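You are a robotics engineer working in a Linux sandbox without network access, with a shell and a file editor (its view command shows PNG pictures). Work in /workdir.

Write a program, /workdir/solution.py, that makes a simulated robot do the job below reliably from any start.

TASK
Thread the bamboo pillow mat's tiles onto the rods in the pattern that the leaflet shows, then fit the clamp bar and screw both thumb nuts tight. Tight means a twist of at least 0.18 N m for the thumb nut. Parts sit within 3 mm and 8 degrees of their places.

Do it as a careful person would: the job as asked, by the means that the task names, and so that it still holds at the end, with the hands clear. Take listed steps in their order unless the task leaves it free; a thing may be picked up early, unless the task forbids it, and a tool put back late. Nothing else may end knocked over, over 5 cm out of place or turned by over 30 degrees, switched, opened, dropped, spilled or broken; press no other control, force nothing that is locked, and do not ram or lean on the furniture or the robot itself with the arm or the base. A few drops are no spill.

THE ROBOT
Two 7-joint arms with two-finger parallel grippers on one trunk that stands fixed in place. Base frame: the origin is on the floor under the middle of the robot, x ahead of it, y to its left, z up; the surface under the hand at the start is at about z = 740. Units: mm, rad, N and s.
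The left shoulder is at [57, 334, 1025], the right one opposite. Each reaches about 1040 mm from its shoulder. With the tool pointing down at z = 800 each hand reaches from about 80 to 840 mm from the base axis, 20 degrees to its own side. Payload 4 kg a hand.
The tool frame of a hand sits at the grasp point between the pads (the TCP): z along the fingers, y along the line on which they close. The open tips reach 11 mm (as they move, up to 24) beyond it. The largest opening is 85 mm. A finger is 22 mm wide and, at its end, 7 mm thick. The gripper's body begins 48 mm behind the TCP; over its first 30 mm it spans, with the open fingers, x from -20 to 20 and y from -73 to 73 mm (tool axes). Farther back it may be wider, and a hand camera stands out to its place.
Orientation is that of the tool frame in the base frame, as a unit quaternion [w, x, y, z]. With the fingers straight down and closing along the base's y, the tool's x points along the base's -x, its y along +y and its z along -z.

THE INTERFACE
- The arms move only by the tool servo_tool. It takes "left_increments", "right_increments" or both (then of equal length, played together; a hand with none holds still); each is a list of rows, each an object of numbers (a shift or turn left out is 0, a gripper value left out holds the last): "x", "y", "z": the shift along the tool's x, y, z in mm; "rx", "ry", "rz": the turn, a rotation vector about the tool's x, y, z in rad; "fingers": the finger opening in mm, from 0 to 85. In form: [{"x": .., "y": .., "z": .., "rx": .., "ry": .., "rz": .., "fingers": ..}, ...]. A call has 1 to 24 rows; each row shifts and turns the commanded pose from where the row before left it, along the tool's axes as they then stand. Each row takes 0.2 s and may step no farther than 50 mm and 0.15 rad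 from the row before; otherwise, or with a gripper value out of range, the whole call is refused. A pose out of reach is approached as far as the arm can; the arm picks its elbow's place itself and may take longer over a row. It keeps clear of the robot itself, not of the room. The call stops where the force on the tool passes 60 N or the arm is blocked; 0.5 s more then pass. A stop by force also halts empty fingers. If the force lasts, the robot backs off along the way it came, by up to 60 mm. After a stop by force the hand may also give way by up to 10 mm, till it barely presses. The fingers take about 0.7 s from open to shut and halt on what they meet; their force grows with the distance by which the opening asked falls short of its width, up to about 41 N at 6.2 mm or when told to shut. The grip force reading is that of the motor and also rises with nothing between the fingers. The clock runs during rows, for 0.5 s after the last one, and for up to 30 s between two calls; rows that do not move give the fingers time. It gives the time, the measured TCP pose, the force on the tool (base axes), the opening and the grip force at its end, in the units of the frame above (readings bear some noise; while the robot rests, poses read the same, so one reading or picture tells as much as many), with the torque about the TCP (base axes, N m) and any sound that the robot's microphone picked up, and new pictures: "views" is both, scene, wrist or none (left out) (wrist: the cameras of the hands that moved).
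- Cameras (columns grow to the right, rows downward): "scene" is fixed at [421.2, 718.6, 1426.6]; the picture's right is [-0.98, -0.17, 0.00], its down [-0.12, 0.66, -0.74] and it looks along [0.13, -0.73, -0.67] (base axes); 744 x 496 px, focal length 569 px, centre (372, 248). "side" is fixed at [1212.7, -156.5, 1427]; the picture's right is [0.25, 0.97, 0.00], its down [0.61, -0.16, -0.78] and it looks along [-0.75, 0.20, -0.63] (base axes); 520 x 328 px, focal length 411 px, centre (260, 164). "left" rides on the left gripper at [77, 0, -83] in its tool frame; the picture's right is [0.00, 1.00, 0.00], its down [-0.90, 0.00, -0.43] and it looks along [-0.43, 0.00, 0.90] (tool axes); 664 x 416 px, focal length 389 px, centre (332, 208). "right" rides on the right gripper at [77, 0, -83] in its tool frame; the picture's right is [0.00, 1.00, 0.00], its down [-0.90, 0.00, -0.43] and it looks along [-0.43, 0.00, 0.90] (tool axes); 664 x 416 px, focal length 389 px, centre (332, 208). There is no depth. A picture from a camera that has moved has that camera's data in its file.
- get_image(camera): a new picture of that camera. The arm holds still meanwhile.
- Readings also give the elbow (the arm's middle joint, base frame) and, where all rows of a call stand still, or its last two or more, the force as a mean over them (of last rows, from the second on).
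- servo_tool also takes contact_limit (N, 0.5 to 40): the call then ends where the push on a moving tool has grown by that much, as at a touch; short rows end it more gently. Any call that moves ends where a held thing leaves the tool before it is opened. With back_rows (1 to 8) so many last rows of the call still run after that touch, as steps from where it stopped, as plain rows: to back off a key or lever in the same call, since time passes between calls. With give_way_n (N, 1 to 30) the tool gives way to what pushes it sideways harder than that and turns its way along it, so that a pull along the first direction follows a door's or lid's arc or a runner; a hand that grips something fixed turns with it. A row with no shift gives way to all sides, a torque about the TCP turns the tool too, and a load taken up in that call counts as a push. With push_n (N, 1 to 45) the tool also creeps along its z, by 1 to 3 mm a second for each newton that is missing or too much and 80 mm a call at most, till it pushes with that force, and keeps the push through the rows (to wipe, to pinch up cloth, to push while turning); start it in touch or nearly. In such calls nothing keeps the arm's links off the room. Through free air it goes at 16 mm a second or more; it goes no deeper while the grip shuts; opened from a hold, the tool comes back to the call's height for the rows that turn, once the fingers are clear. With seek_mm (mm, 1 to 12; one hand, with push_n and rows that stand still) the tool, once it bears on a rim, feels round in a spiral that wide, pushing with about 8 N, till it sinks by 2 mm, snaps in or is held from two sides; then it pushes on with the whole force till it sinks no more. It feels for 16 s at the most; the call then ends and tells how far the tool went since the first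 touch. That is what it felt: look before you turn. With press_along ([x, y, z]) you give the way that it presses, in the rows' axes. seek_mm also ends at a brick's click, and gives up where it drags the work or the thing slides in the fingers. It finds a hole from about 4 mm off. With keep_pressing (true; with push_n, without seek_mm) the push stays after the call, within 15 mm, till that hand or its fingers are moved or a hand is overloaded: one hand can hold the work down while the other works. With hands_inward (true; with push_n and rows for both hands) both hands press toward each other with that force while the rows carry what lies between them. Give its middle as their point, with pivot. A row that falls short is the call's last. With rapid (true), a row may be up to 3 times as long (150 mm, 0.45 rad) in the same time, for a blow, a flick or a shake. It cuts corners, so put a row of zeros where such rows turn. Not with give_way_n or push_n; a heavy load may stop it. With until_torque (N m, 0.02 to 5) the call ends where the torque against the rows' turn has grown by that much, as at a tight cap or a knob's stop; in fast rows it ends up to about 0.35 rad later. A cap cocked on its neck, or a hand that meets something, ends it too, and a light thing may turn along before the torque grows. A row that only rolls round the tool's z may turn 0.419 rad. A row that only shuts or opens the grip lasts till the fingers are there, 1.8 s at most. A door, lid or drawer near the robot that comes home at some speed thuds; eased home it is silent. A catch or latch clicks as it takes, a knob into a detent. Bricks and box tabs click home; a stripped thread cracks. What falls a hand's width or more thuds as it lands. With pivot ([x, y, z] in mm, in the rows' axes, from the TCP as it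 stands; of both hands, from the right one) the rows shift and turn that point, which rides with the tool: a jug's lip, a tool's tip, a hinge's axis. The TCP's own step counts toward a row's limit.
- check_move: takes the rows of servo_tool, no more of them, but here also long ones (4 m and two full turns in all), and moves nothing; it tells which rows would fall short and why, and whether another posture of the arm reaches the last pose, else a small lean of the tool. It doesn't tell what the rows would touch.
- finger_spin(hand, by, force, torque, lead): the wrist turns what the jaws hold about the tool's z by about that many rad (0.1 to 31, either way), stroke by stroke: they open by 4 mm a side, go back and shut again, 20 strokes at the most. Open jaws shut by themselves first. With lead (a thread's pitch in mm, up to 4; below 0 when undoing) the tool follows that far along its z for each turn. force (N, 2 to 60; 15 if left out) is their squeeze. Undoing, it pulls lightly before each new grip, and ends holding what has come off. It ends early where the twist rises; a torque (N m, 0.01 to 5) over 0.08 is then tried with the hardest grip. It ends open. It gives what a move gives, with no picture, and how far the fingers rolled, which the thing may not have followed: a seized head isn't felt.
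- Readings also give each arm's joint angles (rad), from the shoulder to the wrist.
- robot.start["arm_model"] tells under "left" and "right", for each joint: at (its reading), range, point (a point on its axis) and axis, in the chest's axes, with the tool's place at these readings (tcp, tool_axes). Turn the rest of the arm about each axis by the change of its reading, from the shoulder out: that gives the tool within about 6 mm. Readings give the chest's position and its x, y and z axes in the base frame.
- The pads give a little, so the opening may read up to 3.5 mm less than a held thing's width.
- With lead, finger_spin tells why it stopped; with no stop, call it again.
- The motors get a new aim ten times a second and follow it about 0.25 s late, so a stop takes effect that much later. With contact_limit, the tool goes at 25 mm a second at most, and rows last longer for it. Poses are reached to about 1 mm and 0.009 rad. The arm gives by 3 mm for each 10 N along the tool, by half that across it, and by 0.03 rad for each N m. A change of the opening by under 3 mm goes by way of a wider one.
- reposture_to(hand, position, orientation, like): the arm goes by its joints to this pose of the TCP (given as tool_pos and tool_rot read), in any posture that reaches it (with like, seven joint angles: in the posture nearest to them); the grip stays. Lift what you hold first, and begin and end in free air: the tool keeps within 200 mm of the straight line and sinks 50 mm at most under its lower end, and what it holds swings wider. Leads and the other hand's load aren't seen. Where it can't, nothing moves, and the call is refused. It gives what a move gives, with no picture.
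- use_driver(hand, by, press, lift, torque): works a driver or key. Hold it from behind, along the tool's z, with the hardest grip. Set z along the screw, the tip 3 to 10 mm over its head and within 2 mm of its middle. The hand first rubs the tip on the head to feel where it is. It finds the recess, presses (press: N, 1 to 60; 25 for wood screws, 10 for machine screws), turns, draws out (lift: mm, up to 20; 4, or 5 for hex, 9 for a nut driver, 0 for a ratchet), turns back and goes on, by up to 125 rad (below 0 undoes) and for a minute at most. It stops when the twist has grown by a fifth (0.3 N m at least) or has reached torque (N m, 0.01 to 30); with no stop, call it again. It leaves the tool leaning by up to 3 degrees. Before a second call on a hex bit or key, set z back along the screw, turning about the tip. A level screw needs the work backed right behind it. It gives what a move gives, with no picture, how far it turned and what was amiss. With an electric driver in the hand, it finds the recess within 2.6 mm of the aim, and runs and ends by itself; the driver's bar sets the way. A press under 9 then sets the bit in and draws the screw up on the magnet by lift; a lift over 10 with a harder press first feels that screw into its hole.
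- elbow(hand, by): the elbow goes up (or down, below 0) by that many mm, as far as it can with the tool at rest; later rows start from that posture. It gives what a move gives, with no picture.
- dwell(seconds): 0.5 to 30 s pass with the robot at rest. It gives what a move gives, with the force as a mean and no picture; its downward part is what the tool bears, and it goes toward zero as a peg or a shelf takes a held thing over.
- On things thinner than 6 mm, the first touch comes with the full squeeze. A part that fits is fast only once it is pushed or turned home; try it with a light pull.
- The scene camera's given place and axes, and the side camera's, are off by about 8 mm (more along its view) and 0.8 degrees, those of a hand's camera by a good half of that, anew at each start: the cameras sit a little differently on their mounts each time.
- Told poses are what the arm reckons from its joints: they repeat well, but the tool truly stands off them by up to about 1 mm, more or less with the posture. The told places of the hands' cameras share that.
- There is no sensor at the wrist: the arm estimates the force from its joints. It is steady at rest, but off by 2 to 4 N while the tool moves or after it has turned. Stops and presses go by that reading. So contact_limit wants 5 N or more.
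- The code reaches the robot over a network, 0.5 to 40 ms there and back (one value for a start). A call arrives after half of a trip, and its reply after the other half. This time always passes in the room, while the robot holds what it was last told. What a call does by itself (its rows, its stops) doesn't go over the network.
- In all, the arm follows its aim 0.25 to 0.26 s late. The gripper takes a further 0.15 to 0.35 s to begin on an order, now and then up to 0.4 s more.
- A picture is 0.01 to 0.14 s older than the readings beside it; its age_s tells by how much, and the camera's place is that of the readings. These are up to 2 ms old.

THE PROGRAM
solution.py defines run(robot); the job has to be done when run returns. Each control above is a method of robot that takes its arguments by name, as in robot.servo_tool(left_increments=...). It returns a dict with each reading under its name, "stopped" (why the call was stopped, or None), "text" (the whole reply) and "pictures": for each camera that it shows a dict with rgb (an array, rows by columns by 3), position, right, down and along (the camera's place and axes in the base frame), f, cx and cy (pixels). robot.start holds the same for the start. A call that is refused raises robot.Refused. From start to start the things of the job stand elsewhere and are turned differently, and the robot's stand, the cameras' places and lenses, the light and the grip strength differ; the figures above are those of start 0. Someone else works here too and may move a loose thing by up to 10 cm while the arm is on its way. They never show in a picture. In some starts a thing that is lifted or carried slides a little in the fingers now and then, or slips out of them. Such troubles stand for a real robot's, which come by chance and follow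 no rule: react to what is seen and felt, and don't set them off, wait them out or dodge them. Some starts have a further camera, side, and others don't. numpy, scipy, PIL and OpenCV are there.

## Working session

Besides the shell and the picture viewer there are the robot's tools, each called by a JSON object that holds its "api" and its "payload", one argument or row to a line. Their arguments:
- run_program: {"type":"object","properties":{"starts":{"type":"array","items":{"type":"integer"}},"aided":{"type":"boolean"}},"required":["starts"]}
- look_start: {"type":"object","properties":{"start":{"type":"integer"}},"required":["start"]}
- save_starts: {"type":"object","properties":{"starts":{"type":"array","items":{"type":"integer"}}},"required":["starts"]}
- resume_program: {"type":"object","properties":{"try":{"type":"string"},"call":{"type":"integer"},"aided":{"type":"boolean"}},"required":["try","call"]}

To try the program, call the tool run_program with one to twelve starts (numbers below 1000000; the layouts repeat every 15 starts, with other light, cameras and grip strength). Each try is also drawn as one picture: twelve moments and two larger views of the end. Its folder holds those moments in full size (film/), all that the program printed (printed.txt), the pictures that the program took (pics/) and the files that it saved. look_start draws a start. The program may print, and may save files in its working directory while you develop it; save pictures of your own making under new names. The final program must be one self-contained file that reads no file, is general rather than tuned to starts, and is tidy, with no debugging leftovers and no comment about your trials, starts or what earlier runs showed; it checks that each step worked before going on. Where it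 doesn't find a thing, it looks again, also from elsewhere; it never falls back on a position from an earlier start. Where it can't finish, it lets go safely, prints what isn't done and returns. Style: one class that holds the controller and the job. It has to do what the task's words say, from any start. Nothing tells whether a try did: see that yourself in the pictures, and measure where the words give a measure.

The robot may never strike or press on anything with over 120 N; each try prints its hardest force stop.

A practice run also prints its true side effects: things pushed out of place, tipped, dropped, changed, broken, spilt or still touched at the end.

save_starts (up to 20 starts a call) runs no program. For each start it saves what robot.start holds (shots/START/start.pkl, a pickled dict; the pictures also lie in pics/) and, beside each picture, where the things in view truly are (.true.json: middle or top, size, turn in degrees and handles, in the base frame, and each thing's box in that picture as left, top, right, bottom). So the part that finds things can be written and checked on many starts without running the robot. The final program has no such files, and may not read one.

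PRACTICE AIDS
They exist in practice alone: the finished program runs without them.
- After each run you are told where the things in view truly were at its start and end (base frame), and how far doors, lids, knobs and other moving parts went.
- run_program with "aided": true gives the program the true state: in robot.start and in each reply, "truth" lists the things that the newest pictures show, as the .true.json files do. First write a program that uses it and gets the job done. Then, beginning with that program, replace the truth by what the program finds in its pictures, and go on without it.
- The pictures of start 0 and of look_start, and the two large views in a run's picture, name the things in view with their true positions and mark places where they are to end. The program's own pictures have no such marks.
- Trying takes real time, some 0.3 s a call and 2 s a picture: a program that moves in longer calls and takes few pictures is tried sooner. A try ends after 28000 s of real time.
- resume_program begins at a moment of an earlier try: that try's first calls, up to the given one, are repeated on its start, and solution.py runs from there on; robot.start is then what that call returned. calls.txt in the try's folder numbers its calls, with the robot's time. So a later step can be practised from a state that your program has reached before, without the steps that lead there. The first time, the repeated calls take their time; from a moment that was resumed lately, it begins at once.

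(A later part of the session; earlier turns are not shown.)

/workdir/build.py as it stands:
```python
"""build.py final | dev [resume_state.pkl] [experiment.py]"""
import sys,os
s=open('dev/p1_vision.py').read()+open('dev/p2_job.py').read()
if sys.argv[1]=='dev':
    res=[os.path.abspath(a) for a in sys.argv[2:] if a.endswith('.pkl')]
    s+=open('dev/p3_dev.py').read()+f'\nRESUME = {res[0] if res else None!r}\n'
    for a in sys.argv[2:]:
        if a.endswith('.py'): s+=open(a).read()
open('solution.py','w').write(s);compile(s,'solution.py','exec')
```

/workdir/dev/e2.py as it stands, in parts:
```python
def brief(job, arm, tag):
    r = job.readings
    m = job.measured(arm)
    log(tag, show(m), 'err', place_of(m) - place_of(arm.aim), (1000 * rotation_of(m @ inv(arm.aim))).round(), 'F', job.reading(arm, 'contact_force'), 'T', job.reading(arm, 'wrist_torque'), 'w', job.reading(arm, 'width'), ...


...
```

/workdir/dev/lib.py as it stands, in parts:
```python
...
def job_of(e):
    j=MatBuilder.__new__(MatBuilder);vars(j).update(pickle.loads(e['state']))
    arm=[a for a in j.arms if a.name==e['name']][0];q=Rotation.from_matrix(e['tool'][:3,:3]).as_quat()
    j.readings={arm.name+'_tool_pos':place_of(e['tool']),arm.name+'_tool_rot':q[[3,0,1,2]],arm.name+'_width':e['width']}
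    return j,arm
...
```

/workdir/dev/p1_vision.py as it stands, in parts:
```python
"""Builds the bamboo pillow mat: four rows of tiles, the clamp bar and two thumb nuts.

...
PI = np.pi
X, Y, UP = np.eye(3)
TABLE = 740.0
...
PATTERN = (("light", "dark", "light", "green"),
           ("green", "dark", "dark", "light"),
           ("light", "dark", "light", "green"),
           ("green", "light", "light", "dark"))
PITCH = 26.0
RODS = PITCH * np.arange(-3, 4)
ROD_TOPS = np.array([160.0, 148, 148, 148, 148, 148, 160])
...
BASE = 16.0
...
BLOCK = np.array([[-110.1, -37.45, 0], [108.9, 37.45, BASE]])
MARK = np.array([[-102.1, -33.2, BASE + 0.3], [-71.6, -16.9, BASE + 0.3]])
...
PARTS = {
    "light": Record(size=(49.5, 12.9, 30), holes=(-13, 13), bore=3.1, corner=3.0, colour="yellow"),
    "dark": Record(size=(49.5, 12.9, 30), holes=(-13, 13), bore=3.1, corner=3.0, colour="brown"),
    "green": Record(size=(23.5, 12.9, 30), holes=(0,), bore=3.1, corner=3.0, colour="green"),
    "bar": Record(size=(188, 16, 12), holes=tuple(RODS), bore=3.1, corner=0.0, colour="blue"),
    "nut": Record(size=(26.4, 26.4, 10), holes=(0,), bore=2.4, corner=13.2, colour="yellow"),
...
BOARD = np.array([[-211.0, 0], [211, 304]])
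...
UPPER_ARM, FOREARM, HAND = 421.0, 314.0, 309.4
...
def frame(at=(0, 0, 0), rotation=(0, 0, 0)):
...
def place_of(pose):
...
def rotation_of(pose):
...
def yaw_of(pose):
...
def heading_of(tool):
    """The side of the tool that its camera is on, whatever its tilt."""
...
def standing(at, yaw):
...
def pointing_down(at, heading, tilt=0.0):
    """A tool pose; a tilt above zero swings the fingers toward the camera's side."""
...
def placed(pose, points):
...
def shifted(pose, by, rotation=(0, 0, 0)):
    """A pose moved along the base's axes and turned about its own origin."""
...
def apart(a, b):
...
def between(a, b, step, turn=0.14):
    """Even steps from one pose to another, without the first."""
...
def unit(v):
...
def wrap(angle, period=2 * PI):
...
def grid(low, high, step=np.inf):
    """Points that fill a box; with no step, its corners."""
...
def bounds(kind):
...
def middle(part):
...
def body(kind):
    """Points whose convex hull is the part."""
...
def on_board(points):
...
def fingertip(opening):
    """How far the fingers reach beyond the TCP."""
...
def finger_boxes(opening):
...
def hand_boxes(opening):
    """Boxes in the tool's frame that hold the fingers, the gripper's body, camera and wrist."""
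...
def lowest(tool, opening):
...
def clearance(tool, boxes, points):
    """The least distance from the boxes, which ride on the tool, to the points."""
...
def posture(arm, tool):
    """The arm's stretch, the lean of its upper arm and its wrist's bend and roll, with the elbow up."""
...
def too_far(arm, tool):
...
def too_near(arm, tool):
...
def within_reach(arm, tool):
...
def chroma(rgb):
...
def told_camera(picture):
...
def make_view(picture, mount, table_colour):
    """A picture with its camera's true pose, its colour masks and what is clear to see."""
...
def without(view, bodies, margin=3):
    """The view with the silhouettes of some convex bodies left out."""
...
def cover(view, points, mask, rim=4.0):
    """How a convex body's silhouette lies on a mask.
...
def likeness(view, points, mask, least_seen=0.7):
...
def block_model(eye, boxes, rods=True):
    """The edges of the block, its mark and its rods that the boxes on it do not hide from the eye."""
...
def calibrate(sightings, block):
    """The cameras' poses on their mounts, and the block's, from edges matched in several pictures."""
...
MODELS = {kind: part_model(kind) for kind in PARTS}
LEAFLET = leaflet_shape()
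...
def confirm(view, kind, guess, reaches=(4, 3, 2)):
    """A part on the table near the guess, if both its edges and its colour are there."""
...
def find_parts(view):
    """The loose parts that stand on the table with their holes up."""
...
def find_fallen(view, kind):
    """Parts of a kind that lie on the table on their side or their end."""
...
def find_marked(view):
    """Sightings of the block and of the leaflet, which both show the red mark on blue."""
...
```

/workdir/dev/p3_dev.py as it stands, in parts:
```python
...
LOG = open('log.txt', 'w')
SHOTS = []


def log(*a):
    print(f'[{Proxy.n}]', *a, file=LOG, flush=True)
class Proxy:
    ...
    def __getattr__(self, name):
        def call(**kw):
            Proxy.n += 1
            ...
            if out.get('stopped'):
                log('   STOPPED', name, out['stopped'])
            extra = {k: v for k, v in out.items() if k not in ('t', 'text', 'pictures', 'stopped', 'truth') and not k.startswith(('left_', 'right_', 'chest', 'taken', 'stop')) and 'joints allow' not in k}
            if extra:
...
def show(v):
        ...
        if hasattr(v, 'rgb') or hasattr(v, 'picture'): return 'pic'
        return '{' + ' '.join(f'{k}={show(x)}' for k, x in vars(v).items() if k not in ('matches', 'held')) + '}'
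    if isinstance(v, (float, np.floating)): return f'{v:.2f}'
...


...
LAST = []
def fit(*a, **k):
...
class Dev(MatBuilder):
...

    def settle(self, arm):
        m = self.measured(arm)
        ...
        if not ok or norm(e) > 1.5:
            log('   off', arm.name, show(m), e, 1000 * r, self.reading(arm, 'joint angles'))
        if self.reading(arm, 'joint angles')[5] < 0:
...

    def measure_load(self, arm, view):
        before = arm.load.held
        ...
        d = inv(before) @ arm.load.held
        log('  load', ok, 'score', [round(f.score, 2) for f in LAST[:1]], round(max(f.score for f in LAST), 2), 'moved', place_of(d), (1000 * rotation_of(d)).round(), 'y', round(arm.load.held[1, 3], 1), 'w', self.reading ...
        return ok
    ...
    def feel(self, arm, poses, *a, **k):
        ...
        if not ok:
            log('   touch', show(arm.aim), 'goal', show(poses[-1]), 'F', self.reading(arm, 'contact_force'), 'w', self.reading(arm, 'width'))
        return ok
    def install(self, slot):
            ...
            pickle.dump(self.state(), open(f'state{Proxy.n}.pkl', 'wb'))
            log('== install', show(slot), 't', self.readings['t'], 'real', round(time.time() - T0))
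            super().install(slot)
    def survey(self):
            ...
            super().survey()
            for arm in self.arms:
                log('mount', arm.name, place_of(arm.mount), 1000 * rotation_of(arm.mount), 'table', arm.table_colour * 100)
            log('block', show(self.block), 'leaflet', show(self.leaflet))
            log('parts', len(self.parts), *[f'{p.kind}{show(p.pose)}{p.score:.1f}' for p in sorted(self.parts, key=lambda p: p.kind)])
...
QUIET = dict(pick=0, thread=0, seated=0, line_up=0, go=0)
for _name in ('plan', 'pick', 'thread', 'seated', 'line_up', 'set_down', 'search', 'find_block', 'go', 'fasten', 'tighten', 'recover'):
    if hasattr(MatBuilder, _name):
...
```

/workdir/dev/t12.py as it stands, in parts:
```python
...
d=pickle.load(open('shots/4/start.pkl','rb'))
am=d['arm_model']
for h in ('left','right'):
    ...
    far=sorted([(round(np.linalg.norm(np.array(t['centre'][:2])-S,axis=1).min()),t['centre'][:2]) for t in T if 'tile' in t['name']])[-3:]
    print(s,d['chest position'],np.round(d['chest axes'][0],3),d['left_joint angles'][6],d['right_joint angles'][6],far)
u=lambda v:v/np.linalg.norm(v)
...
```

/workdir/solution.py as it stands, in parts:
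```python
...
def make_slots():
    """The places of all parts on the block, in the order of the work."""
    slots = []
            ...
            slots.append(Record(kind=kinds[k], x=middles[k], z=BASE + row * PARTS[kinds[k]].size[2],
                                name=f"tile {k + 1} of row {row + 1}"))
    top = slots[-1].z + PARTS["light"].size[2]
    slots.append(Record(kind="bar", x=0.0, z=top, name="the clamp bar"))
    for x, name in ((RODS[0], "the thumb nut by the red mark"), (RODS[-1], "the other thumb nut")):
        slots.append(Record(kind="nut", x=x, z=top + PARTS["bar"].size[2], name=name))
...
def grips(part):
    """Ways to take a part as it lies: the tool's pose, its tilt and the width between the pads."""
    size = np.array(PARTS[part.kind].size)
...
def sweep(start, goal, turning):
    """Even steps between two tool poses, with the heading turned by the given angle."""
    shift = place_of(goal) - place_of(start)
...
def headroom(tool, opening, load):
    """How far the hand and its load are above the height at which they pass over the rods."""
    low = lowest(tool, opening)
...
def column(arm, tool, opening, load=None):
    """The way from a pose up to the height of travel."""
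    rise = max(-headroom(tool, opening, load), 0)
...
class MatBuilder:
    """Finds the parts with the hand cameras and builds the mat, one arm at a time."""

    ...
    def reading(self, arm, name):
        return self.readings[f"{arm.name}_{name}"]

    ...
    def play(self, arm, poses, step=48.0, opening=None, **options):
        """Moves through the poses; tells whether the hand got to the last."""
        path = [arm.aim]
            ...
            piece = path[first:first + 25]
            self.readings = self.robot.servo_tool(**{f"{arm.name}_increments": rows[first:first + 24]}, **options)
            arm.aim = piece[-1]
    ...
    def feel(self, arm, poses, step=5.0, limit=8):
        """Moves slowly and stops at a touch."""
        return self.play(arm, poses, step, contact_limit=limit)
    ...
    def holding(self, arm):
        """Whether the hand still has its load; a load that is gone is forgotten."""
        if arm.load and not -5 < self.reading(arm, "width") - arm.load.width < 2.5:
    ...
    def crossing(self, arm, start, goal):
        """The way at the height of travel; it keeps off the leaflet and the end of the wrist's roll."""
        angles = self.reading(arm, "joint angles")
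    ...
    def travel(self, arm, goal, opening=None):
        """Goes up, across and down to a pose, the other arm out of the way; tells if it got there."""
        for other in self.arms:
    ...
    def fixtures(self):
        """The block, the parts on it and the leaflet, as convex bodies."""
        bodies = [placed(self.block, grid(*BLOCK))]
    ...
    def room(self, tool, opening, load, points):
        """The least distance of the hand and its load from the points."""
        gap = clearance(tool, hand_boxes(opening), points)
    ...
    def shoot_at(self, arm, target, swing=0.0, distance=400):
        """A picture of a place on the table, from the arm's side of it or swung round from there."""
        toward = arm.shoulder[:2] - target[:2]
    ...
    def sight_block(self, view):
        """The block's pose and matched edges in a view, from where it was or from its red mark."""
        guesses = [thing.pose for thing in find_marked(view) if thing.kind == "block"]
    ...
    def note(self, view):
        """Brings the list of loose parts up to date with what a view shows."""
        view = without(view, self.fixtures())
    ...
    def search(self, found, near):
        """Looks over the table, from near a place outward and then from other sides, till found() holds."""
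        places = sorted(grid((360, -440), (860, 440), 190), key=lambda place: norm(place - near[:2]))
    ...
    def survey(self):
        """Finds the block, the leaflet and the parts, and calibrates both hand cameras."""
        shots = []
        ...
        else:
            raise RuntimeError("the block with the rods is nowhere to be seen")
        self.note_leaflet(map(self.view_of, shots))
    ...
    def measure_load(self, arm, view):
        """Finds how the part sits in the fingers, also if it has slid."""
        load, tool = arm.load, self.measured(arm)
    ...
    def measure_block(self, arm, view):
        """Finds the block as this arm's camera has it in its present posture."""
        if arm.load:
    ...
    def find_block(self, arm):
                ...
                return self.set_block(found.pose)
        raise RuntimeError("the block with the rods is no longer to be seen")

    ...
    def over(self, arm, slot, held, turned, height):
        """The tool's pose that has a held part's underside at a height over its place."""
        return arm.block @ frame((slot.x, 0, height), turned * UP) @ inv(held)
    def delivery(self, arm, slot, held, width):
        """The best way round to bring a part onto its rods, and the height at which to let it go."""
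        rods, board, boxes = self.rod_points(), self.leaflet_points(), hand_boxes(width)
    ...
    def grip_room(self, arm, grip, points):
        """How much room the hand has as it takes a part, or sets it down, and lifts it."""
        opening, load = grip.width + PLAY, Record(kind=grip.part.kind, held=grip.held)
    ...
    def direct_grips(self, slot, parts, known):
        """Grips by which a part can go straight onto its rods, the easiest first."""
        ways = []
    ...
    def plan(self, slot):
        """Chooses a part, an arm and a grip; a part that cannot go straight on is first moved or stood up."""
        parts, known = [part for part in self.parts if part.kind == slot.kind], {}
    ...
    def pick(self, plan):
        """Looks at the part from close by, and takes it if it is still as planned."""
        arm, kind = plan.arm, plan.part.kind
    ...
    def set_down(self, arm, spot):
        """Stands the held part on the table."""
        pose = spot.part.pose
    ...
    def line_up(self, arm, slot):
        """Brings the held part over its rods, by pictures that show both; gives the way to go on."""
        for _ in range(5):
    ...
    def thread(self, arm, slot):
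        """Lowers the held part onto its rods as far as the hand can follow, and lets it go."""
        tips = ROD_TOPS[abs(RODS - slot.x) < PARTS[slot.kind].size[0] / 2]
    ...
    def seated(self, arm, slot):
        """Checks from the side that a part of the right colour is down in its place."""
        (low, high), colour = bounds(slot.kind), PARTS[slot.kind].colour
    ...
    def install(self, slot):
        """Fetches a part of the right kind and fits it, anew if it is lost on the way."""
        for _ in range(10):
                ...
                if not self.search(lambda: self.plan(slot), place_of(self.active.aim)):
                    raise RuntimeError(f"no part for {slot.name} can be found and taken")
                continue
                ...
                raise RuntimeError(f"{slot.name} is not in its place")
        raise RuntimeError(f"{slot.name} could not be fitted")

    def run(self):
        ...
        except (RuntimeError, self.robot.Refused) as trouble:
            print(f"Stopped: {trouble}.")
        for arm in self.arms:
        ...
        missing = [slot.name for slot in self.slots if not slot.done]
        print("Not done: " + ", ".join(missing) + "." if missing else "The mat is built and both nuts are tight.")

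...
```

```bash
cd /workdir && cat > dev/p2_job.py <<'EOF'


# ---------------------------------------------------------------- grips and places

SAFE = TABLE + ROD_TOPS.max() + 20
HOVER = 50.0
PLAY = 10.0
TILTS = (0, 0.2, -0.2, 0.35, -0.35, 0.5, -0.55, 0.65, 0.8, 0.95)
CAMERA = np.array([77.0, 0, -83])
LOOSE = (10, 10, 10, 0.02, 0.02, 0.05)
NUDGES = ((0, 0), (0, 0), (1.2, 0), (-1.2, 0), (0, 1.2), (0, -1.2), (2.4, 0), (-2.4, 0))
LEAD = 0.8
TWIST_WANTED, TWIST_LEAST = 0.36, 0.26


class Stuck(Exception):
    """The job cannot go on."""


def make_slots():
    """The places of all parts on the block, in the order of the work."""
    slots = []
    for row, kinds in enumerate(PATTERN):
        spans = np.array([len(PARTS[kind].holes) for kind in kinds])
        middles = RODS[0] + PITCH * (np.cumsum(spans) - (spans + 1) / 2)
        for k in np.argsort(spans, kind="stable"):
            slots.append(Record(kind=kinds[k], x=middles[k], z=BASE + row * PARTS[kinds[k]].size[2],
                                name=f"tile {k + 1} of row {row + 1}"))
    top = slots[-1].z + PARTS["light"].size[2]
    slots.append(Record(kind="bar", x=0.0, z=top, name="the clamp bar"))
    for x, name in ((RODS[0], "the thumb nut by the red mark"), (RODS[-1], "the other thumb nut")):
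        slots.append(Record(kind="nut", x=x, z=top + PARTS["bar"].size[2], name=name))
    for slot in slots:
        slot.done = False
    return slots


def upright(pose):
    return pose[2, 2] > 0.9


def grips(part):
    """Ways to take a part as it lies: the tool's pose, its tilt and the width between the pads."""
    size = np.array(PARTS[part.kind].size)
    corners = placed(part.pose, grid(*bounds(part.kind)))
    if part.kind == "nut" and upright(part.pose):
        sides = [(heading, size[0]) for heading in np.arange(6) * PI / 6]
    else:
        sides = [(np.arctan2(axis[0], -axis[1]), width) for axis, width in zip(part.pose[:3, :3].T, size)
                 if abs(axis[2]) < 0.3 and width < 60]
    height = np.ptp(corners[:, 2])
    for (heading, width), back, tilt in product(sides, (0, PI), TILTS):
        corner = 0.0 if height > 20 else -6 * np.clip(tilt / 0.3, -1, 1)
        level = max(height - 14, 2.5 + (11 - abs(corner)) * abs(np.sin(tilt)))
        anchor = np.append(corners[:, :2].mean(0), corners[:, 2].min() + level)
        tool = pointing_down(anchor, heading + back, tilt) @ frame((-corner, 0, -fingertip(width)))
        yield Record(part=part, tool=tool, tilt=tilt, width=width, held=inv(tool) @ part.pose)


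def as_row(step):
    return dict(zip(("x", "y", "z", "rx", "ry", "rz"), map(float, np.r_[place_of(step), rotation_of(step)])))


def sweep(start, goal, turning):
    """Even steps between two tool poses, with the heading turned by the given angle."""
    shift = place_of(goal) - place_of(start)
    lean = rotation_of(frame(rotation=-turning * UP) @ goal @ inv(start))
    count = int(max(norm(shift) / 42, np.hypot(turning, norm(lean)) / 0.135)) + 1
    return [shifted(shifted(start, share * shift, share * lean), 0, share * turning * UP)
            for share in np.linspace(0, 1, count + 1)]


def in_range(arm, tool):
    """The pose, moved toward the shoulder or away from it as far as the arm asks."""
    outward = unit((placed(tool, -HAND * UP) - arm.shoulder) * [1, 1, 0])
    for _ in range(80):
        way = int(too_near(arm, tool)) - int(too_far(arm, tool))
        if not way:
            break
        tool = shifted(tool, 4 * way * outward)
    return tool


def headroom(tool, opening, load):
    """How far the hand and its load are above the height at which they pass over the rods."""
    low = lowest(tool, opening)
    if load:
        low = min(low, placed(tool @ load.held, grid(*bounds(load.kind)))[:, 2].min())
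    return low - SAFE


def column(arm, tool, opening, load=None):
    """The way from a pose up to the height of travel."""
    rise = max(-headroom(tool, opening, load), 0)
    heights = np.linspace(0, rise, 1 + int(np.ceil(rise / 28)))
    return [tool] + [in_range(arm, shifted(tool, height * UP)) for height in heights[1:]]


def room(tool, opening, load, points):
    """The least distance of the hand and its load from the points."""
    gap = clearance(tool, hand_boxes(opening), points)
    return min(gap, clearance(tool @ load.held, bounds(load.kind)[None], points)) if load else gap


def grip_room(arm, grip, points):
    """How much room the hand has as it takes a part, or sets it down, and lifts it."""
    opening, load = grip.width + PLAY, Record(kind=grip.part.kind, held=grip.held)
    own = placed(grip.tool @ grip.held, body(load.kind))
    if lowest(grip.tool, grip.width) < TABLE + 0.5 or clearance(grip.tool, hand_boxes(opening), own) < 2:
        return 0.0
    way = column(arm, grip.tool, opening, load)
    return min([room(way[0], opening, None, points)] + [room(tool, opening, load, points) for tool in way[1:]])


def reachable(arm, tool):
    return within_reach(arm, tool) and within_reach(arm, shifted(tool, HOVER * UP))


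def over(arm, slot, held, turned, height):
    """The tool's pose that has a held part's underside at a height over its place."""
    return arm.block @ frame((slot.x, 0, height), turned * UP) @ inv(held)


class MatBuilder:
    """Finds the parts with the hand cameras and builds the mat, one arm at a time."""

    def __init__(self, robot):
        self.robot = robot
        self.readings = robot.start
        self.arms = [self.make_arm("left", 1), self.make_arm("right", -1)]
        self.active = None
        self.slots = make_slots()
        self.block = self.leaflet = None
        self.parts = []

    def make_arm(self, name, side):
        start = self.robot.start
        joints = start["arm_model"][name]["point"]
        shoulder = np.append(joints[0][:2], joints[1][2]) @ np.array(start["chest axes"]) + start["chest position"]
        arm = Record(name=name, side=side, shoulder=shoulder, mount=np.eye(4), table_colour=None, block=None,
                     opening=85.0, load=None, parked=False)
        arm.aim = self.measured(arm)
        arm.home = dict(position=self.reading(arm, "tool_pos"), orientation=self.reading(arm, "tool_rot"),
                        like=self.reading(arm, "joint angles"))
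        return arm

    # ------------------------------------------------------------ moving

    def reading(self, arm, name):
        return self.readings[f"{arm.name}_{name}"]

    def measured(self, arm):
        w, x, y, z = self.reading(arm, "tool_rot")
        return frame(self.reading(arm, "tool_pos"), Rotation.from_quat([x, y, z, w]).as_rotvec())

    def servo(self, arm, rows, aim, **options):
        """Plays rows and tells if the hand got to the aim; the next rows count from where it is."""
        self.readings = self.robot.servo_tool(**{f"{arm.name}_increments": rows}, **options)
        pose = self.measured(arm)
        turn = rotation_of(pose @ inv(aim))
        arrived = not self.readings["stopped"] and apart(pose, aim) < 7 and norm(turn) < 0.03
        arm.aim = shifted(pose, 0, -0.7 * turn) if arrived else pose
        return arrived

    def play(self, arm, poses, step=48.0, turn=0.145, opening=None, **options):
        """Moves through the poses; tells whether the hand got to the last."""
        poses = list(poses)
        while poses:
            path = [arm.aim]
            while poses and len(path) < 24:
                steps = between(path[-1], poses[0], step, turn)
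                if len(path) + len(steps) <= 24:
                    poses.pop(0)
                path += steps[:24 - len(path)]
            rows = [as_row(inv(a) @ b) for a, b in zip(path, path[1:])] + [{}]
            if opening is not None:
                rows[0]["fingers"] = arm.opening = float(opening)
                opening = None
            if not self.servo(arm, rows, path[-1], **options):
                return False
        return True

    def feel(self, arm, poses, step=5.0, limit=8):
        """Moves slowly and stops at a touch."""
        return self.play(arm, poses, step, contact_limit=limit)

    def fingers(self, arm, opening):
        self.servo(arm, [{"fingers": float(opening)}], arm.aim)
        arm.opening = max(self.reading(arm, "width"), opening)

    def holding(self, arm):
        """Whether the hand still has its load; a load that is gone is forgotten."""
        if arm.load and not -5 < self.reading(arm, "width") - arm.load.width < 2.5:
            arm.load = None
        return arm.load is not None

    def crossing(self, arm, start, goal):
        """The way at the height of travel; it keeps off the leaflet and the end of the wrist's roll."""
        angles = self.reading(arm, "joint angles")
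        turning = wrap(heading_of(goal) - heading_of(start))
        rolls = [posture(arm, pose).roll + PI * (angles[5] < 0) for pose in sweep(start, goal, turning)]
        roll = np.unwrap([arm.side * angles[6]] + rolls)[-1]
        if abs(roll) > PI + 0.1:
            turning += 2 * PI * np.sign(roll)
        for limit in (np.inf, 750, 680, 610, 540):
            a, b = (shifted(pose, min(limit - pose[0, 3], 0) * X) for pose in (start, goal))
            way = [in_range(arm, shifted(pose, max(-headroom(pose, arm.opening, arm.load), 0) * UP))
                   for pose in sweep(a, b, turning)]
            if all(room(pose, arm.opening, arm.load, self.leaflet_points()) > 20 for pose in way):
                break
        return way

    def travel(self, arm, goal, opening=None):
        """Goes up, across and down to a pose, the other arm out of the way; tells if it got there."""
        for other in self.arms:
            if other is not arm and not other.parked:
                self.park(other)
        self.active, arm.parked = arm, False
        return self.go(arm, goal, opening)

    def go(self, arm, goal, opening=None):
        loaded = self.holding(arm)
        for attempt in range(3):
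            if attempt == 2 or self.reading(arm, "joint angles")[1] < 0:
                self.unwind(arm)
            rise = column(arm, arm.aim, arm.opening, arm.load)
            fall = column(arm, goal, arm.opening if opening is None else opening, arm.load)[::-1]
            way = self.crossing(arm, rise[-1], fall[0]) + fall[:1]
            if opening is None:
                arrived = self.play(arm, rise + way)
            else:
                arrived = self.play(arm, rise[1:]) and self.play(arm, way, opening=opening)
            if arrived:
                return self.feel(arm, fall[1:], 45, limit=10)
            if loaded and not self.holding(arm):
                break
        return False

    def unwind(self, arm):
        """Takes an arm that has twisted itself up back to the posture that it began in."""
        top = column(arm, arm.aim, arm.opening, arm.load)[-1]
        self.play(arm, [top, in_range(arm, shifted(top, 80 * UP + min(600 - top[0, 3], 0) * X))])
        try:
            self.readings = self.robot.reposture_to(hand=arm.name, **arm.home)
        except self.robot.Refused:
            return
        arm.aim = self.measured(arm)

    def park(self, arm):
        arm.parked = self.go(arm, pointing_down((410, 540 * arm.side, 1040), PI + 0.9 * arm.side))

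    # ------------------------------------------------------------ what stands in the way

    def leaflet_points(self):
        return np.empty((0, 3)) if self.leaflet is None else placed(self.leaflet, LEAFLET)

    def rod_points(self):
        return placed(self.block, np.vstack([grid((x, 0, BASE), (x, 0, top), 4) for x, top in zip(RODS, ROD_TOPS)]))

    def fixtures(self):
        """The block, the parts on it and the leaflet, as convex bodies."""
        bodies = [placed(self.block, grid(*BLOCK))]
        bodies += [placed(self.block @ frame((slot.x, 0, slot.z)), grid(*bounds(slot.kind)))
                   for slot in self.slots if slot.done]
        return bodies + ([] if self.leaflet is None else [placed(self.leaflet, on_board(grid(*BOARD)))])

    def obstacles(self, but=None):
        mat = grid((RODS[0] - 12, -6.5, BASE), (RODS[-1] + 12, 6.5, ROD_TOPS.min()), 8)
        loose = [placed(part.pose, grid(*bounds(part.kind), 6)) for part in self.parts if part is not but]
        return np.vstack([placed(self.block, np.r_[grid(*BLOCK, 9), mat]), self.rod_points(),
                          self.leaflet_points(), *loose])

    # ------------------------------------------------------------ looking

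    def shoot(self, arm):
        picture = self.robot.get_image(camera=arm.name)["pictures"][arm.name]
        return Record(arm=arm, picture=picture, tool=self.measured(arm), width=self.reading(arm, "width"))

    def view_of(self, shot):
        view = make_view(shot.picture, shot.arm.mount, shot.arm.table_colour)
        view.whole = Record(**vars(view))
        return without(view, [placed(shot.tool, grid(*box)) for box in finger_boxes(shot.width)])

    def look(self, arm):
        return self.view_of(self.shoot(arm))

    def shoot_at(self, arm, target, swing=0.0, distance=400):
        """A picture of a place on the table, from the arm's side of it or swung round from there."""
        target = np.append(target[:2], TABLE)
        back = unit((arm.shoulder - target) * [1, 1, 0])
        straight = pointing_down(target, np.arctan2(back[1], back[0]) + arm.side * swing)
        for lean, extra in product((0, 0.15, -0.15, 0.3, -0.3, 0.45, -0.45, 0.6), (0, 50)):
            sight = CAMERA + (distance + extra) * unit(np.array([-0.33, 0, 1]))
            tool = shifted(straight, 0, lean * np.cross(UP, back)) @ frame(-sight)
            if (within_reach(arm, tool) and headroom(tool, arm.opening, arm.load) >= 0
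                    and room(tool, arm.opening, arm.load, self.leaflet_points()) > 25):
                opening = None if arm.load or arm.opening < 1 else 0
                return self.shoot(arm) if self.travel(arm, tool, opening) else None
        return None

    def side_views(self, arm):
        """Views of the mat from both its sides, near where the hand is, with the side that each shows."""
        start = column(arm, arm.aim, arm.opening, arm.load)[-1]
        sides = sorted((1, -1), key=lambda side: side * arm.block[:3, 1] @ (place_of(start) - arm.shoulder))
        for side, distance in product(sides, (120, 80)):
            tool = in_range(arm, shifted(start, side * distance * arm.block[:3, 1]))
            if room(tool, arm.opening, arm.load, self.leaflet_points()) > 20 and self.travel(arm, tool):
                yield side, self.look(arm)

    def nearer_arm(self, point):
        return min(self.arms, key=lambda arm: norm(arm.shoulder[:2] - point[:2]) - 80 * (arm is self.active))

    def block_edges(self, view, pose, rods=True):
        boxes = [bounds(slot.kind) + (slot.x, 0, slot.z) for slot in self.slots if slot.done]
        return block_model(placed(inv(pose), place_of(view.pose)), boxes, rods)

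    def sight_block(self, view):
        """The block's pose and matched edges in a view, from where it was or from its red mark."""
        guesses = [thing.pose for thing in find_marked(view) if thing.kind == "block"]
        guesses += [] if self.block is None else [self.block]
        fits = []
        for deeper, guess in product((0, -12, 12, -24, 24), guesses):
            guess = shifted(guess, deeper * unit(placed(guess, MARK.mean(0)) - place_of(view.pose)))
            rough = fit(view, self.block_edges(view, guess, rods=False), guess, LOOSE, (12, 8, 5, 4, 3)).pose
            found = fit(view, self.block_edges(view, rough), rough, LOOSE, (3, 2, 2))
            if found.score > 0.72 and len(found.matches.points) > 80:
                fits.append(found)
                if found.score > 0.85:
                    break
        return max(fits, key=lambda found: found.score, default=None)

    def set_block(self, pose):
        self.block = standing(place_of(pose), yaw_of(pose))
        for arm in self.arms:
            arm.block = self.block

    def calibrate_cameras(self, shots):
        """Works out how the cameras sit on their mounts; gives the names of those that saw the block."""
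        sightings = []
        for shot in shots:
            view = self.view_of(shot)
            found = self.sight_block(view)
            if found:
                sightings.append(Record(name=shot.arm.name, camera=told_camera(shot.picture), f=view.f,
                                        centre=view.centre, matches=found.matches, pose=found.pose))
        if sightings:
            self.set_block(max(sightings, key=lambda sighting: len(sighting.matches.points)).pose)
            mounts, block = calibrate(sightings, self.block)
            self.set_block(block)
            for arm in self.arms:
                arm.mount = mounts.get(arm.name, arm.mount)
        return [sighting.name for sighting in sightings]

    def note_leaflet(self, views):
        sightings = [thing for view in views for thing in find_marked(view) if thing.kind == "leaflet"]
        if sightings:
            self.leaflet = max(sightings, key=lambda thing: thing.score).pose

    def missing(self):
        """The kinds of which fewer loose parts are known than are still needed."""
        wanted = [slot.kind for slot in self.slots if not slot.done]
        kinds = [part.kind for part in self.parts] + [arm.load.kind for arm in self.arms if arm.load]
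        return [kind for kind in PARTS if kinds.count(kind) < wanted.count(kind)]

    def note(self, view, fallen=()):
        """Brings the list of loose parts up to date with what a view shows."""
        view = without(view, self.fixtures())
        found = find_parts(view)
        for kind in fallen:
            found += find_fallen(without(view, [placed(part.pose, body(part.kind)) for part in found]), kind)
        for part in self.parts:
            seen, inside, _ = cover(view, placed(part.pose, body(part.kind)), view.masks[PARTS[part.kind].colour])
            gone = seen > 0.95 and inside < 0.05
            if not gone and all(norm(middle(part) - middle(other)) > 16 for other in found):
                found.append(part)
        self.parts = found

    def search(self, found, near):
        """Looks over the table, from near a place outward and then from other sides, till found() holds."""
        places = sorted(grid((340, -440), (860, 440), 190), key=lambda place: norm(place - near[:2]))
        for swing, place in product((0.5, 1.9, -1.4), [near[:2]] + places):
            if found():
                break
            shot = self.shoot_at(self.nearer_arm(place), place, swing, 340)
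            if shot:
                view = self.view_of(shot)
                if self.leaflet is None:
                    self.note_leaflet([view])
                self.note(view, self.missing())
        return found()

    def survey(self):
        """Finds the block, the leaflet and the parts, and calibrates both hand cameras."""
        shots = []
        for swing, aside in ((0.5, 210), (1.6, 60), (-1.2, 380)):
            for arm, x in product(self.arms, (400, 620, 830)):
                shots.append(self.shoot_at(arm, np.array([x, aside * arm.side]), swing))
            shots = [shot for shot in shots if shot]
            for arm in self.arms:
                colours = [chroma(shot.picture["rgb"][:250:2, ::2]) for shot in shots if shot.arm is arm]
                arm.table_colour = np.median(np.reshape(colours, (-1, 2)), 0)
            if self.calibrate_cameras(shots):
                break
        else:
            raise Stuck("the block with the rods is nowhere to be seen")
        self.note_leaflet(map(self.view_of, shots))
        seen = []
        for swings in ((0.3, 1.7, 3.1, 4.5), (1.0, 2.4, -0.5, -1.1)):
            for arm, swing in product(self.arms[::-1], swings):
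                if seen.count(arm.name) < 3:
                    shots.append(self.shoot_at(arm, place_of(self.block), swing, 340))
            shots = [shot for shot in shots if shot]
            seen = self.calibrate_cameras(shots)
        views = [self.view_of(shot) for shot in shots]
        self.note_leaflet(views)
        for view in views:
            self.note(view)

    def measure_load(self, arm, view):
        """Finds how the part sits in the fingers, also if it has slid."""
        load, tool = arm.load, self.measured(arm)
        model, shape = MODELS[load.kind], body(load.kind)
        across = abs(load.held[1, :3])
        spread = np.r_[4 - 2.5 * across, 0.004 + 0.1 * across]
        found = fit(view.whole, model, tool @ load.held, spread)
        if found.score < 0.68:
            pad = frame((0, 0, 17))
            slides = product(range(-12, 13, 3), range(-6, 19, 3), np.linspace(-0.6, 0.6, 13))
            guesses = [tool @ pad @ frame((x, 0, z), tilt * Y) @ inv(pad) @ load.held for x, z, tilt in slides]
            guesses.sort(key=lambda pose: -likeness(view.whole, placed(pose, shape), view.masks[model.colour], 0.3))
            fits = [found] + [fit(view.whole, model, guess, spread, (8, 6, 4, 3, 2, 2)) for guess in guesses[:12]]
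            found = max(fits, key=lambda result: result.score)
        if found.score < 0.45:
            return False
        load.held = inv(tool) @ found.pose
        return True

    def measure_block(self, arm, view):
        """Finds the block as this arm's camera has it in its present posture."""
        if arm.load:
            view = without(view, [placed(self.measured(arm) @ arm.load.held, body(arm.load.kind))])
        found = fit(view, self.block_edges(view, arm.block), arm.block, (1.2, 1.5, 0.7, 0.004, 0.002, 0.01))
        if found.score < 0.65 or len(found.matches.points) < 30:
            return False
        arm.block = self.block = standing(placed(found.pose, ROD_TOPS.min() * UP), yaw_of(found.pose))
        return True

    def find_block(self, arm):
        """Looks for the block from beside its place and, if it is not there, from farther off."""
        if any(self.measure_block(arm, view) for _, view in self.side_views(arm)):
            return
        for distance, swing in product((380, 450), (0.5, 1.9, -1.4)):
            shot = self.shoot_at(arm, place_of(self.block), swing, distance)
            found = shot and self.sight_block(self.view_of(shot))
            if found:
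                self.set_block(found.pose)
                return
        raise Stuck("the block with the rods is no longer to be seen")

    # ------------------------------------------------------------ planning

    def delivery(self, arm, slot, held, width):
        """The best way round to bring a part onto its rods, and the height at which to let it go."""
        rods, board, boxes = self.rod_points(), self.leaflet_points(), hand_boxes(width)
        lift = ROD_TOPS.max() - 4 if slot.kind == "nut" else slot.z
        ways = []
        for turned in np.arange(0, 2 * PI, PI / 6 if slot.kind == "nut" else PI):
            top = over(arm, slot, held, turned, SAFE - TABLE)
            if not within_reach(arm, top) or (slot.kind != "nut" and abs(held[1, 1]) < 0.9):
                continue
            for drop in range(0, 81 if slot.kind in PATTERN[0] else 1, 3):
                low = over(arm, slot, held, turned, lift + drop)
                if clearance(low, boxes, rods) > 3.2:
                    if within_reach(arm, low) and clearance(low, boxes, board) > 12:
                        state = posture(arm, top)
                        cost = (max(drop - 63, 0) / 20 + max(state.stretch - 690, 0) / 60
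                                + abs(state.roll) / 20 + (abs(state.roll) > 2.8))
                        ways.append(Record(turned=turned, height=lift + drop, cost=cost))
                    break
        return min(ways, key=lambda way: way.cost, default=None)

    def effort(self, arm, grip):
        state = posture(arm, grip.tool)
        return (2 * abs(grip.tilt) + (grip.tilt < 0) / 10 + (arm is not self.active) / 4 + abs(state.roll) / 20
                + (abs(state.roll) > 2.8) / 2 + max(state.stretch - 690, 0) / 60 + grip.part.misses
                + max(-arm.side * grip.tool[1, 3], 0) / 400)

    def direct_grips(self, slot, parts, known):
        """Grips by which a part can go straight onto its rods, the easiest first."""
        ways = []
        for arm, part in product(self.arms, parts):
            for grip in grips(part) if upright(part.pose) else ():
                if abs(grip.tilt) < 0.6 and reachable(arm, grip.tool):
                    key = arm.name, grip.tilt, grip.width
                    if key not in known:
                        known[key] = self.delivery(arm, slot, grip.held, grip.width)
                    if known[key]:
                        grip.arm, grip.spot = arm, None
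                        grip.cost = self.effort(arm, grip) + known[key].cost
                        ways.append(grip)
        return sorted(ways, key=lambda grip: grip.cost)

    def free_spot(self, arm, slot, grip, known):
        """A place to stand a gripped part on, from which it can go straight onto its rods."""
        points = self.obstacles(grip.part)
        flipped = frame(PARTS[slot.kind].size[2] * UP, PI * X)
        best = np.array([500, np.clip(self.block[1, 3], -100, 100)])
        for at in sorted(grid((340, -320), (660, 320), 40), key=lambda at: norm(at - best)):
            if norm(points[:, :2] - at, axis=1).min() < 55:
                continue
            for yaw, held in product(np.arange(8) * PI / 4, (grip.held, grip.held @ flipped)):
                part = Record(kind=slot.kind, pose=standing(at, yaw), misses=0)
                down = Record(part=part, tool=part.pose @ inv(held), held=held, width=grip.width)
                if (down.tool[2, 2] < -0.4 and reachable(arm, down.tool) and posture(arm, down.tool).bend > 0.5
                        and grip_room(arm, down, points) > 15
                        and any(grip_room(way.arm, way, points) > 15
                                for way in self.direct_grips(slot, [part], known)[:2])):
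                    return down
        return None

    def plan(self, slot):
        """Chooses a part, an arm and a grip; a part that cannot go straight on is first moved or stood up."""
        parts, known = [part for part in self.parts if part.kind == slot.kind], {}
        points = {id(part): self.obstacles(part) for part in parts}
        direct = self.direct_grips(slot, parts, known)
        indirect = [Record(**vars(grip), arm=arm) for arm, part in product(self.arms, parts)
                    for grip in grips(part) if reachable(arm, grip.tool) and abs(grip.held[1, 2]) < 0.3]
        indirect.sort(key=lambda grip: self.effort(grip.arm, grip))
        for least in (7.0, 3.0):
            for grip in direct:
                if grip_room(grip.arm, grip, points[id(grip.part)]) > least:
                    return grip
            for grip in indirect:
                if upright(grip.part.pose) or abs(grip.tilt) >= 0.5:
                    if grip_room(grip.arm, grip, points[id(grip.part)]) > least:
                        grip.spot = self.free_spot(grip.arm, slot, grip, known)
                        if grip.spot:
                            return grip
        return None

    def longest_stroke(self, slot):
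        """The arm, grip and first heading with which a nut can be turned farthest at one go."""
        rods, board = self.rod_points(), self.leaflet_points()
        strokes = []
        for arm, grip in product(self.arms, grips(Record(kind="nut", pose=np.eye(4)))):
            if abs(wrap(heading_of(grip.tool))) > 0.1:
                continue
            run = []
            for turned in np.arange(0, -4 * PI, -PI / 12):
                tools = [over(arm, slot, grip.held, turned, height) for height in (slot.z, SAFE - TABLE)]
                free = all(within_reach(arm, tool) and abs(posture(arm, tool).roll) < 2.75
                           and room(tool, grip.width + PLAY, None, board) > 18
                           and room(tool, grip.width, None, rods) > 8 for tool in tools)
                run = run + [turned] if free else []
                if len(run) > 2 and len(run) % 2:
                    angle = run[0] - run[-1]
                    strokes.append(Record(arm=arm, grip=grip, turned=run[0], angle=angle,
                                          worth=angle * (1 - abs(grip.tilt) / 2) + 0.3 * (arm is self.active)))
        if not strokes:
            raise Stuck(f"{slot.name} is out of reach")
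        return max(strokes, key=lambda stroke: stroke.worth)

    # ------------------------------------------------------------ handling

    def pick(self, plan):
        """Looks at the part from close by, and takes it if it is still as planned."""
        arm, kind = plan.arm, plan.part.kind
        plan.part.misses += 1
        if not self.travel(arm, shifted(plan.tool, HOVER * UP), plan.width + PLAY):
            return False
        view = self.look(arm)
        self.parts = [part for part in self.parts if part is not plan.part]
        self.note(view)
        near = [part for part in self.parts if part.kind == kind and apart(part.pose, plan.part.pose) < 20]
        part = near[0] if near else confirm(view, kind, plan.part.pose, (10, 7, 5, 3, 2))
        if not part:
            return False
        self.parts = [other for other in self.parts if other is not part] + [part]
        part.misses = plan.part.misses
        grip = min(grips(part), key=lambda grip: norm(rotation_of(grip.tool @ inv(plan.tool))))
        if (grip.width != plan.width or norm(rotation_of(grip.tool @ inv(plan.tool))) > 0.3
                or grip_room(arm, grip, self.obstacles(part)) < 2):
            return False
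        if not self.feel(arm, [shifted(grip.tool, 30 * UP), grip.tool]):
            return False
        self.fingers(arm, 0)
        held = grip.held if plan.spot is None else grip.held @ inv(plan.held) @ plan.spot.held
        arm.load = Record(kind=kind, held=held, width=grip.width)
        if not self.holding(arm):
            self.fingers(arm, grip.width + PLAY)
            return False
        self.parts = [other for other in self.parts if other is not part]
        return True

    def let_go(self, arm):
        self.fingers(arm, arm.load.width + PLAY)
        arm.load = None

    def set_down(self, arm, spot):
        """Stands the held part on the table."""
        pose = spot.part.pose
        if not (self.travel(arm, shifted(pose @ inv(arm.load.held), HOVER * UP)) and self.holding(arm)):
            return
        self.measure_load(arm, self.look(arm))
        tool = pose @ inv(arm.load.held)
        if self.feel(arm, [shifted(tool, 6 * UP)]):
            self.feel(arm, [shifted(tool, -0.8 * UP)], 1.5, limit=6)
        if self.holding(arm):
            self.let_go(arm)
            self.parts.append(spot.part)

    def put_aside(self, arm, slot):
        """Stands a part that is still in the hand on a free place."""
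        for _ in range(3):
            if self.holding(arm):
                spot = self.free_spot(arm, slot, Record(**vars(arm.load), part=None), {})
                if spot:
                    self.set_down(arm, spot)
        if self.holding(arm):
            raise Stuck("there is no place to put down the part in the hand")

    def load_height(self, arm):
        return (self.measured(arm) @ arm.load.held)[2, 3] - TABLE

    def line_up(self, arm, slot):
        """Brings the held part over its rods, by pictures that show both; gives the way to go on."""
        block_found = False
        for _ in range(6):
            way = self.holding(arm) and self.delivery(arm, slot, arm.load.held, arm.load.width)
            if not way:
                return None
            if not self.travel(arm, over(arm, slot, arm.load.held, way.turned, SAFE - TABLE + 1)):
                continue
            view = self.look(arm)
            if not self.holding(arm) or not self.measure_load(arm, view):
                return None
            if not self.measure_block(arm, view) and not block_found:
                self.find_block(arm)
                block_found = True
                continue
            goal = over(arm, slot, arm.load.held, way.turned, SAFE - TABLE + 1)
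            if apart(goal, arm.aim) < 5 and norm(rotation_of(goal @ inv(arm.aim))) < 0.05:
                return way
        return None

    def thread(self, arm, slot):
        """Lowers the held part onto its rods as far as the hand can follow, and lets it go."""
        tips = ROD_TOPS[abs(RODS - slot.x) < PARTS[slot.kind].size[0] / 2]
        for nudge in NUDGES:
            way = self.line_up(arm, slot)
            if not way:
                return False
            aside = arm.block[:3, :2] @ nudge
            above, entered, low = (shifted(over(arm, slot, arm.load.held, way.turned, height), aside)
                                   for height in (tips.max() + 3, tips.min() - 5, way.height))
            level = shifted(above, (arm.aim[2, 3] - above[2, 3]) * UP)
            down = self.feel(arm, [level] + between(level, above, 5) + between(above, entered, 2), limit=7)
            if not self.holding(arm):
                return False
            if down or self.load_height(arm) < tips.min() - 2:
                for limit in (8, 12):
                    if self.feel(arm, [shifted(arm.aim, (low[2, 3] - arm.aim[2, 3]) * UP)], limit=limit):
                        break
                if not self.holding(arm):
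                    return True
                if self.load_height(arm) < max(way.height + 4, tips.min() - 25):
                    self.let_go(arm)
                    return True
        return False

    def seated(self, arm, slot):
        """Checks from the side that a part of the right colour is down in its place."""
        (low, high), colour = bounds(slot.kind), PARTS[slot.kind].colour
        for side, view in self.side_views(arm):
            face = grid((low[0] + 3, side * high[1], 2), (high[0] - 3, side * high[1], high[2] - 2))
            seen, inside, _ = cover(view, placed(arm.block @ frame((slot.x, 0, slot.z)), face), view.masks[colour])
            if seen > 0.4 and inside > 0.7:
                slot.done = True
                self.note(view)
                return True
        return False

    # ------------------------------------------------------------ the nuts

    def screw(self, arm, angle, step, **options):
        """Turns the held nut clockwise along its thread, by so much in each row."""
        centre = place_of(arm.aim @ arm.load.held)
        poses = [frame(centre - LEAD * turn / (2 * PI) * UP, -turn * UP) @ frame(-centre) @ arm.aim
                 for turn in np.linspace(0, angle, 1 + int(np.ceil(angle / step)))[1:]]
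        return self.play(arm, poses, turn=1.01 * step, **options)

    def start_nut(self, arm, slot):
        """Feels the held nut onto the end of its rod, and lets it go there."""
        for _ in range(4):
            way = self.line_up(arm, slot)
            if not way:
                return False
            self.feel(arm, [over(arm, slot, arm.load.held, way.turned, ROD_TOPS.max() + 2)])
            self.servo(arm, [{}, {}], arm.aim, push_n=6, seek_mm=4, press_along=(-arm.aim[2, :3]).tolist())
            if not self.holding(arm):
                return False
            if -7 < self.load_height(arm) - ROD_TOPS.max() < -1.8:
                self.screw(arm, 0.5, 0.1)
                self.let_go(arm)
                return True
        return False

    def twist(self, arm):
        """The torque on the hand about the upright through its load."""
        lever = place_of(arm.aim) - place_of(arm.aim @ arm.load.held)
        return self.reading(arm, "wrist_torque")[2] + np.cross(lever / 1000, self.reading(arm, "contact_force"))[2]

    def tighten(self, arm, angle):
        """Turns the nut in small steps while the twist is low; gives the twist that letting go takes away."""
        self.fingers(arm, 0)
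        slack = self.twist(arm)
        for _ in range(int(angle / 0.05)):
            self.screw(arm, 0.05, 0.05)
            if self.twist(arm) - slack > TWIST_WANTED:
                break
        held = self.twist(arm)
        self.fingers(arm, arm.load.width + PLAY)
        return held - self.twist(arm)

    def measure_nut(self, arm, slot, height):
        """The nut's place on its rod, in the block's frame, if it is there."""
        view = self.look(arm)
        self.measure_block(arm, view)
        fits = [fit(view, MODELS["nut"], arm.block @ frame((slot.x, 0, z)), (0.7, 0.7, 3, 0.005, 0.005, 0.001))
                for z in (height, height - 3, height + 3)]
        found = max(fits, key=lambda result: result.score)
        return place_of(inv(arm.block) @ found.pose) if found.score > 0.6 else None

    def fasten(self, slot):
        """Runs the nut down its rod stroke by stroke, and tightens it."""
        stroke = self.longest_stroke(slot)
        arm, grip = stroke.arm, stroke.grip
        height, resisted = ROD_TOPS.max() - 3, False
        for _ in range(int(100 / stroke.angle)):
            if not self.travel(arm, over(arm, slot, grip.held, stroke.turned, SAFE - TABLE - 2), grip.width + PLAY):
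                continue
            at = self.measure_nut(arm, slot, height)
            if at is None:
                return False
            height = at[2]
            if not self.feel(arm, [arm.block @ frame(at - 0.5 * UP, stroke.turned * UP) @ inv(grip.held)]):
                continue
            arm.load = Record(kind="nut", held=grip.held, width=grip.width)
            if height < slot.z + 2 and resisted:
                slot.done = self.tighten(arm, min(stroke.angle, 0.6)) > TWIST_LEAST
                arm.load, resisted = None, False
                if slot.done:
                    return True
            else:
                self.fingers(arm, grip.width - 3)
                resisted = not self.screw(arm, stroke.angle, 0.24, rapid=True, until_torque=0.2) or height < slot.z + 1
                self.let_go(arm)
        return False

    # ------------------------------------------------------------ the job

    def install(self, slot):
        """Fetches a part of the right kind and fits it, anew if it is lost on the way."""
        for _ in range(10):
            plan = self.plan(slot)
            if plan is None:
                if not self.search(lambda: self.plan(slot), place_of(self.active.aim)):
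                    raise Stuck(f"no part for {slot.name} can be found and taken")
                continue
            arm = plan.arm
            if self.pick(plan):
                if plan.spot:
                    self.set_down(arm, plan.spot)
                elif slot.kind == "nut":
                    if self.start_nut(arm, slot) and self.fasten(slot):
                        return
                elif self.thread(arm, slot) and self.seated(arm, slot):
                    return
                self.put_aside(arm, slot)
            if not self.search(lambda: slot.kind not in self.missing(), place_of(arm.aim)):
                raise Stuck(f"the part for {slot.name} is lost")
        raise Stuck(f"{slot.name} could not be fitted")

    def run(self):
        try:
            self.survey()
            self.search(lambda: self.leaflet is not None and not self.missing(), place_of(self.block))
            for slot in self.slots:
                self.install(slot)
        except (Stuck, self.robot.Refused) as trouble:
            print(f"Stopped: {trouble}.")
        for arm in self.arms:
            self.park(arm)
        left = [slot.name for slot in self.slots if not slot.done]
        print("Not done: " + ", ".join(left) + "." if left else "The mat is built and both nuts are tight.")


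def run(robot):
    MatBuilder(robot).run()
EOF
python3 - <<'EOF'
s=open('/workdir/dev/p3_dev.py').read()
a=s.index('    def settle(');b=s.index('    def measure_load(')
s=s[:a]+'''    def servo(self, arm, rows, aim, **options):
        t = time.time()
        ok = super().servo(arm, rows, aim, **options)
        m = self.measured(arm)
        e, r = place_of(m) - place_of(aim), rotation_of(m @ inv(aim))
        q = self.reading(arm, 'joint angles')
        if (not ok and not self.readings['stopped']) or (ok and norm(e) > 3) or min(q[1], q[5]) < 0:
            log('   off', arm.name, ok, show(m), e, 1000 * r, q)
        if VERBOSE[0] and (arm.load or len(rows) == 1):
            log('    .', len(rows), list(options), show(m), 'e', e, 'F', self.reading(arm, 'contact_force'), 'Tz', self.reading(arm, 'wrist_torque')[2], 'w', self.reading(arm, 'width'), 'g', self.reading(arm, 'grip_force'), 'q7', q[6], 't', self.readings['t'], f'real {time.time() - t:.0f}')
        if time.time() - T0 > LIMIT:
            raise SystemError('real time is up')
        return ok

    def start_nut(self, arm, slot):
        VERBOSE[0] = True
        ok = super().start_nut(arm, slot)
        log('  start_nut ->', ok)
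        return ok

    def load_height(self, arm):
        h = super().load_height(arm)
        if arm.load.kind == 'nut':
            log('   nut height', round(h, 1))
        return h

    def measure_nut(self, arm, slot, height):
        at = super().measure_nut(arm, slot, height)
        log('  NUT', at, round(max(f.score for f in LAST[-3:]), 2), 'real', round(time.time() - T0))
        return at

    def calibrate_cameras(self, shots):
        seen = super().calibrate_cameras(shots)
        log('calib', len(shots), ''.join(n[0] for n in seen), *[f'{place_of(a.mount)}{1000 * rotation_of(a.mount)}' for a in self.arms])
        return seen

'''+s[b:]
s=s.replace("SHOTS = []\n","SHOTS = []\nVERBOSE = [False]\nLIMIT = 6000\n")
s=s.replace("log('   STOPPED', name, out['stopped'])","log('   STOPPED', out['stopped'].replace('stopped in ', '').split(';')[0][:90])")
s=s.replace("""            for arm in self.arms:
                log('mount', arm.name, place_of(arm.mount), 1000 * rotation_of(arm.mount), 'table', arm.table_colour * 100)
""","")
s=s.replace("[round(f.score, 2) for f in LAST[:1]], round(max(f.score for f in LAST), 2)","f'{LAST[0].score:.2f} {max(f.score for f in LAST):.2f}'")
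s=s.replace("'fasten', 'tighten', 'recover'","'fasten', 'tighten', 'unwind', 'longest_stroke'")
s=s.replace("if k not in ('matches', 'held')","if k not in ('matches', 'held', 'home')")
s=s.replace("""            log('== install'""","""            VERBOSE[0] = False
            log('== install'""")
open('/workdir/dev/p3_dev.py','w').write(s)
EOF
cat > dev/e3.py <<'EOF'


LIMIT = 1100


def experiment(job):
    job.survey()
    job.search(lambda: job.leaflet is not None and not job.missing(), place_of(job.block))
    log('missing', job.missing(), 'real', round(time.time() - T0))
    slot = job.slots[17]
    for _ in range(3):
        plan = job.plan(slot)
        if job.pick(plan):
            if not plan.spot:
                break
            job.set_down(plan.arm, plan.spot)
    pickle.dump(job.state(), open(f'state{Proxy.n}.pkl', 'wb'))
    if job.start_nut(plan.arm, slot):
        job.fasten(slot)
EOF
sed -i 's/for _ in range(int(100 \/ stroke.angle)):/for _ in range(int(100 \/ stroke.angle)):/' dev/p2_job.py; python3 build.py dev dev/e3.py
cat > /tmp/t.py <<'EOF'
exec(open('/workdir/dev/lib.py').read())
for R in ('007_start6','007_start4'):
    e=shots(R)[12];j,_=job_of(e)
    for s in j.slots[17:]:
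        t=time.time();k=j.longest_stroke(s);print(k.arm.name,k.grip.tilt,k.turned,k.angle,time.time()-t)
    t=time.time();p=j.plan(j.slots[17]);print(p and (p.tilt,p.arm.name,p.spot),time.time()-t)
EOF
python3 /tmp/t.py
```

```text
left 0.5 -8.63937979737193 1.5707963267948966 0.4092741012573242
left 0.5 -1.832595714594046 2.617993877991494 0.7372932434082031
(0.35, 'left', None) 0.4855983257293701
left 0.35 -5.235987755982988 2.0943951023931957 0.99422287940979
left 0.35 -5.235987755982988 2.0943951023931957 1.1082823276519775
None 2.4080276489257812e-05
```

```bash
cd /workdir && python3 - <<'EOF'
s=open('dev/p2_job.py').read()
s=s.replace('''        rods, board = self.rod_points(), self.leaflet_points()
        strokes = []''','''        rods, board = placed(self.block, np.c_[RODS, 0 * RODS, ROD_TOPS][[0, -1]]), self.leaflet_points()
        strokes = []''')
open('dev/p2_job.py','w').write(s)
EOF
python3 /tmp/t.py; python3 build.py dev dev/e3.py
```

```text
left 0.5 -8.63937979737193 1.5707963267948966 0.47885918617248535
left 0 -0.7853981633974483 4.71238898038469 0.7857584953308105
(0.35, 'left', None) 0.46938323974609375
left 0 -2.617993877991494 5.235987755982988 1.1170594692230225
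left 0 -2.8797932657906435 5.235987755982988 1.1164042949676514
None 2.5510787963867188e-05
```

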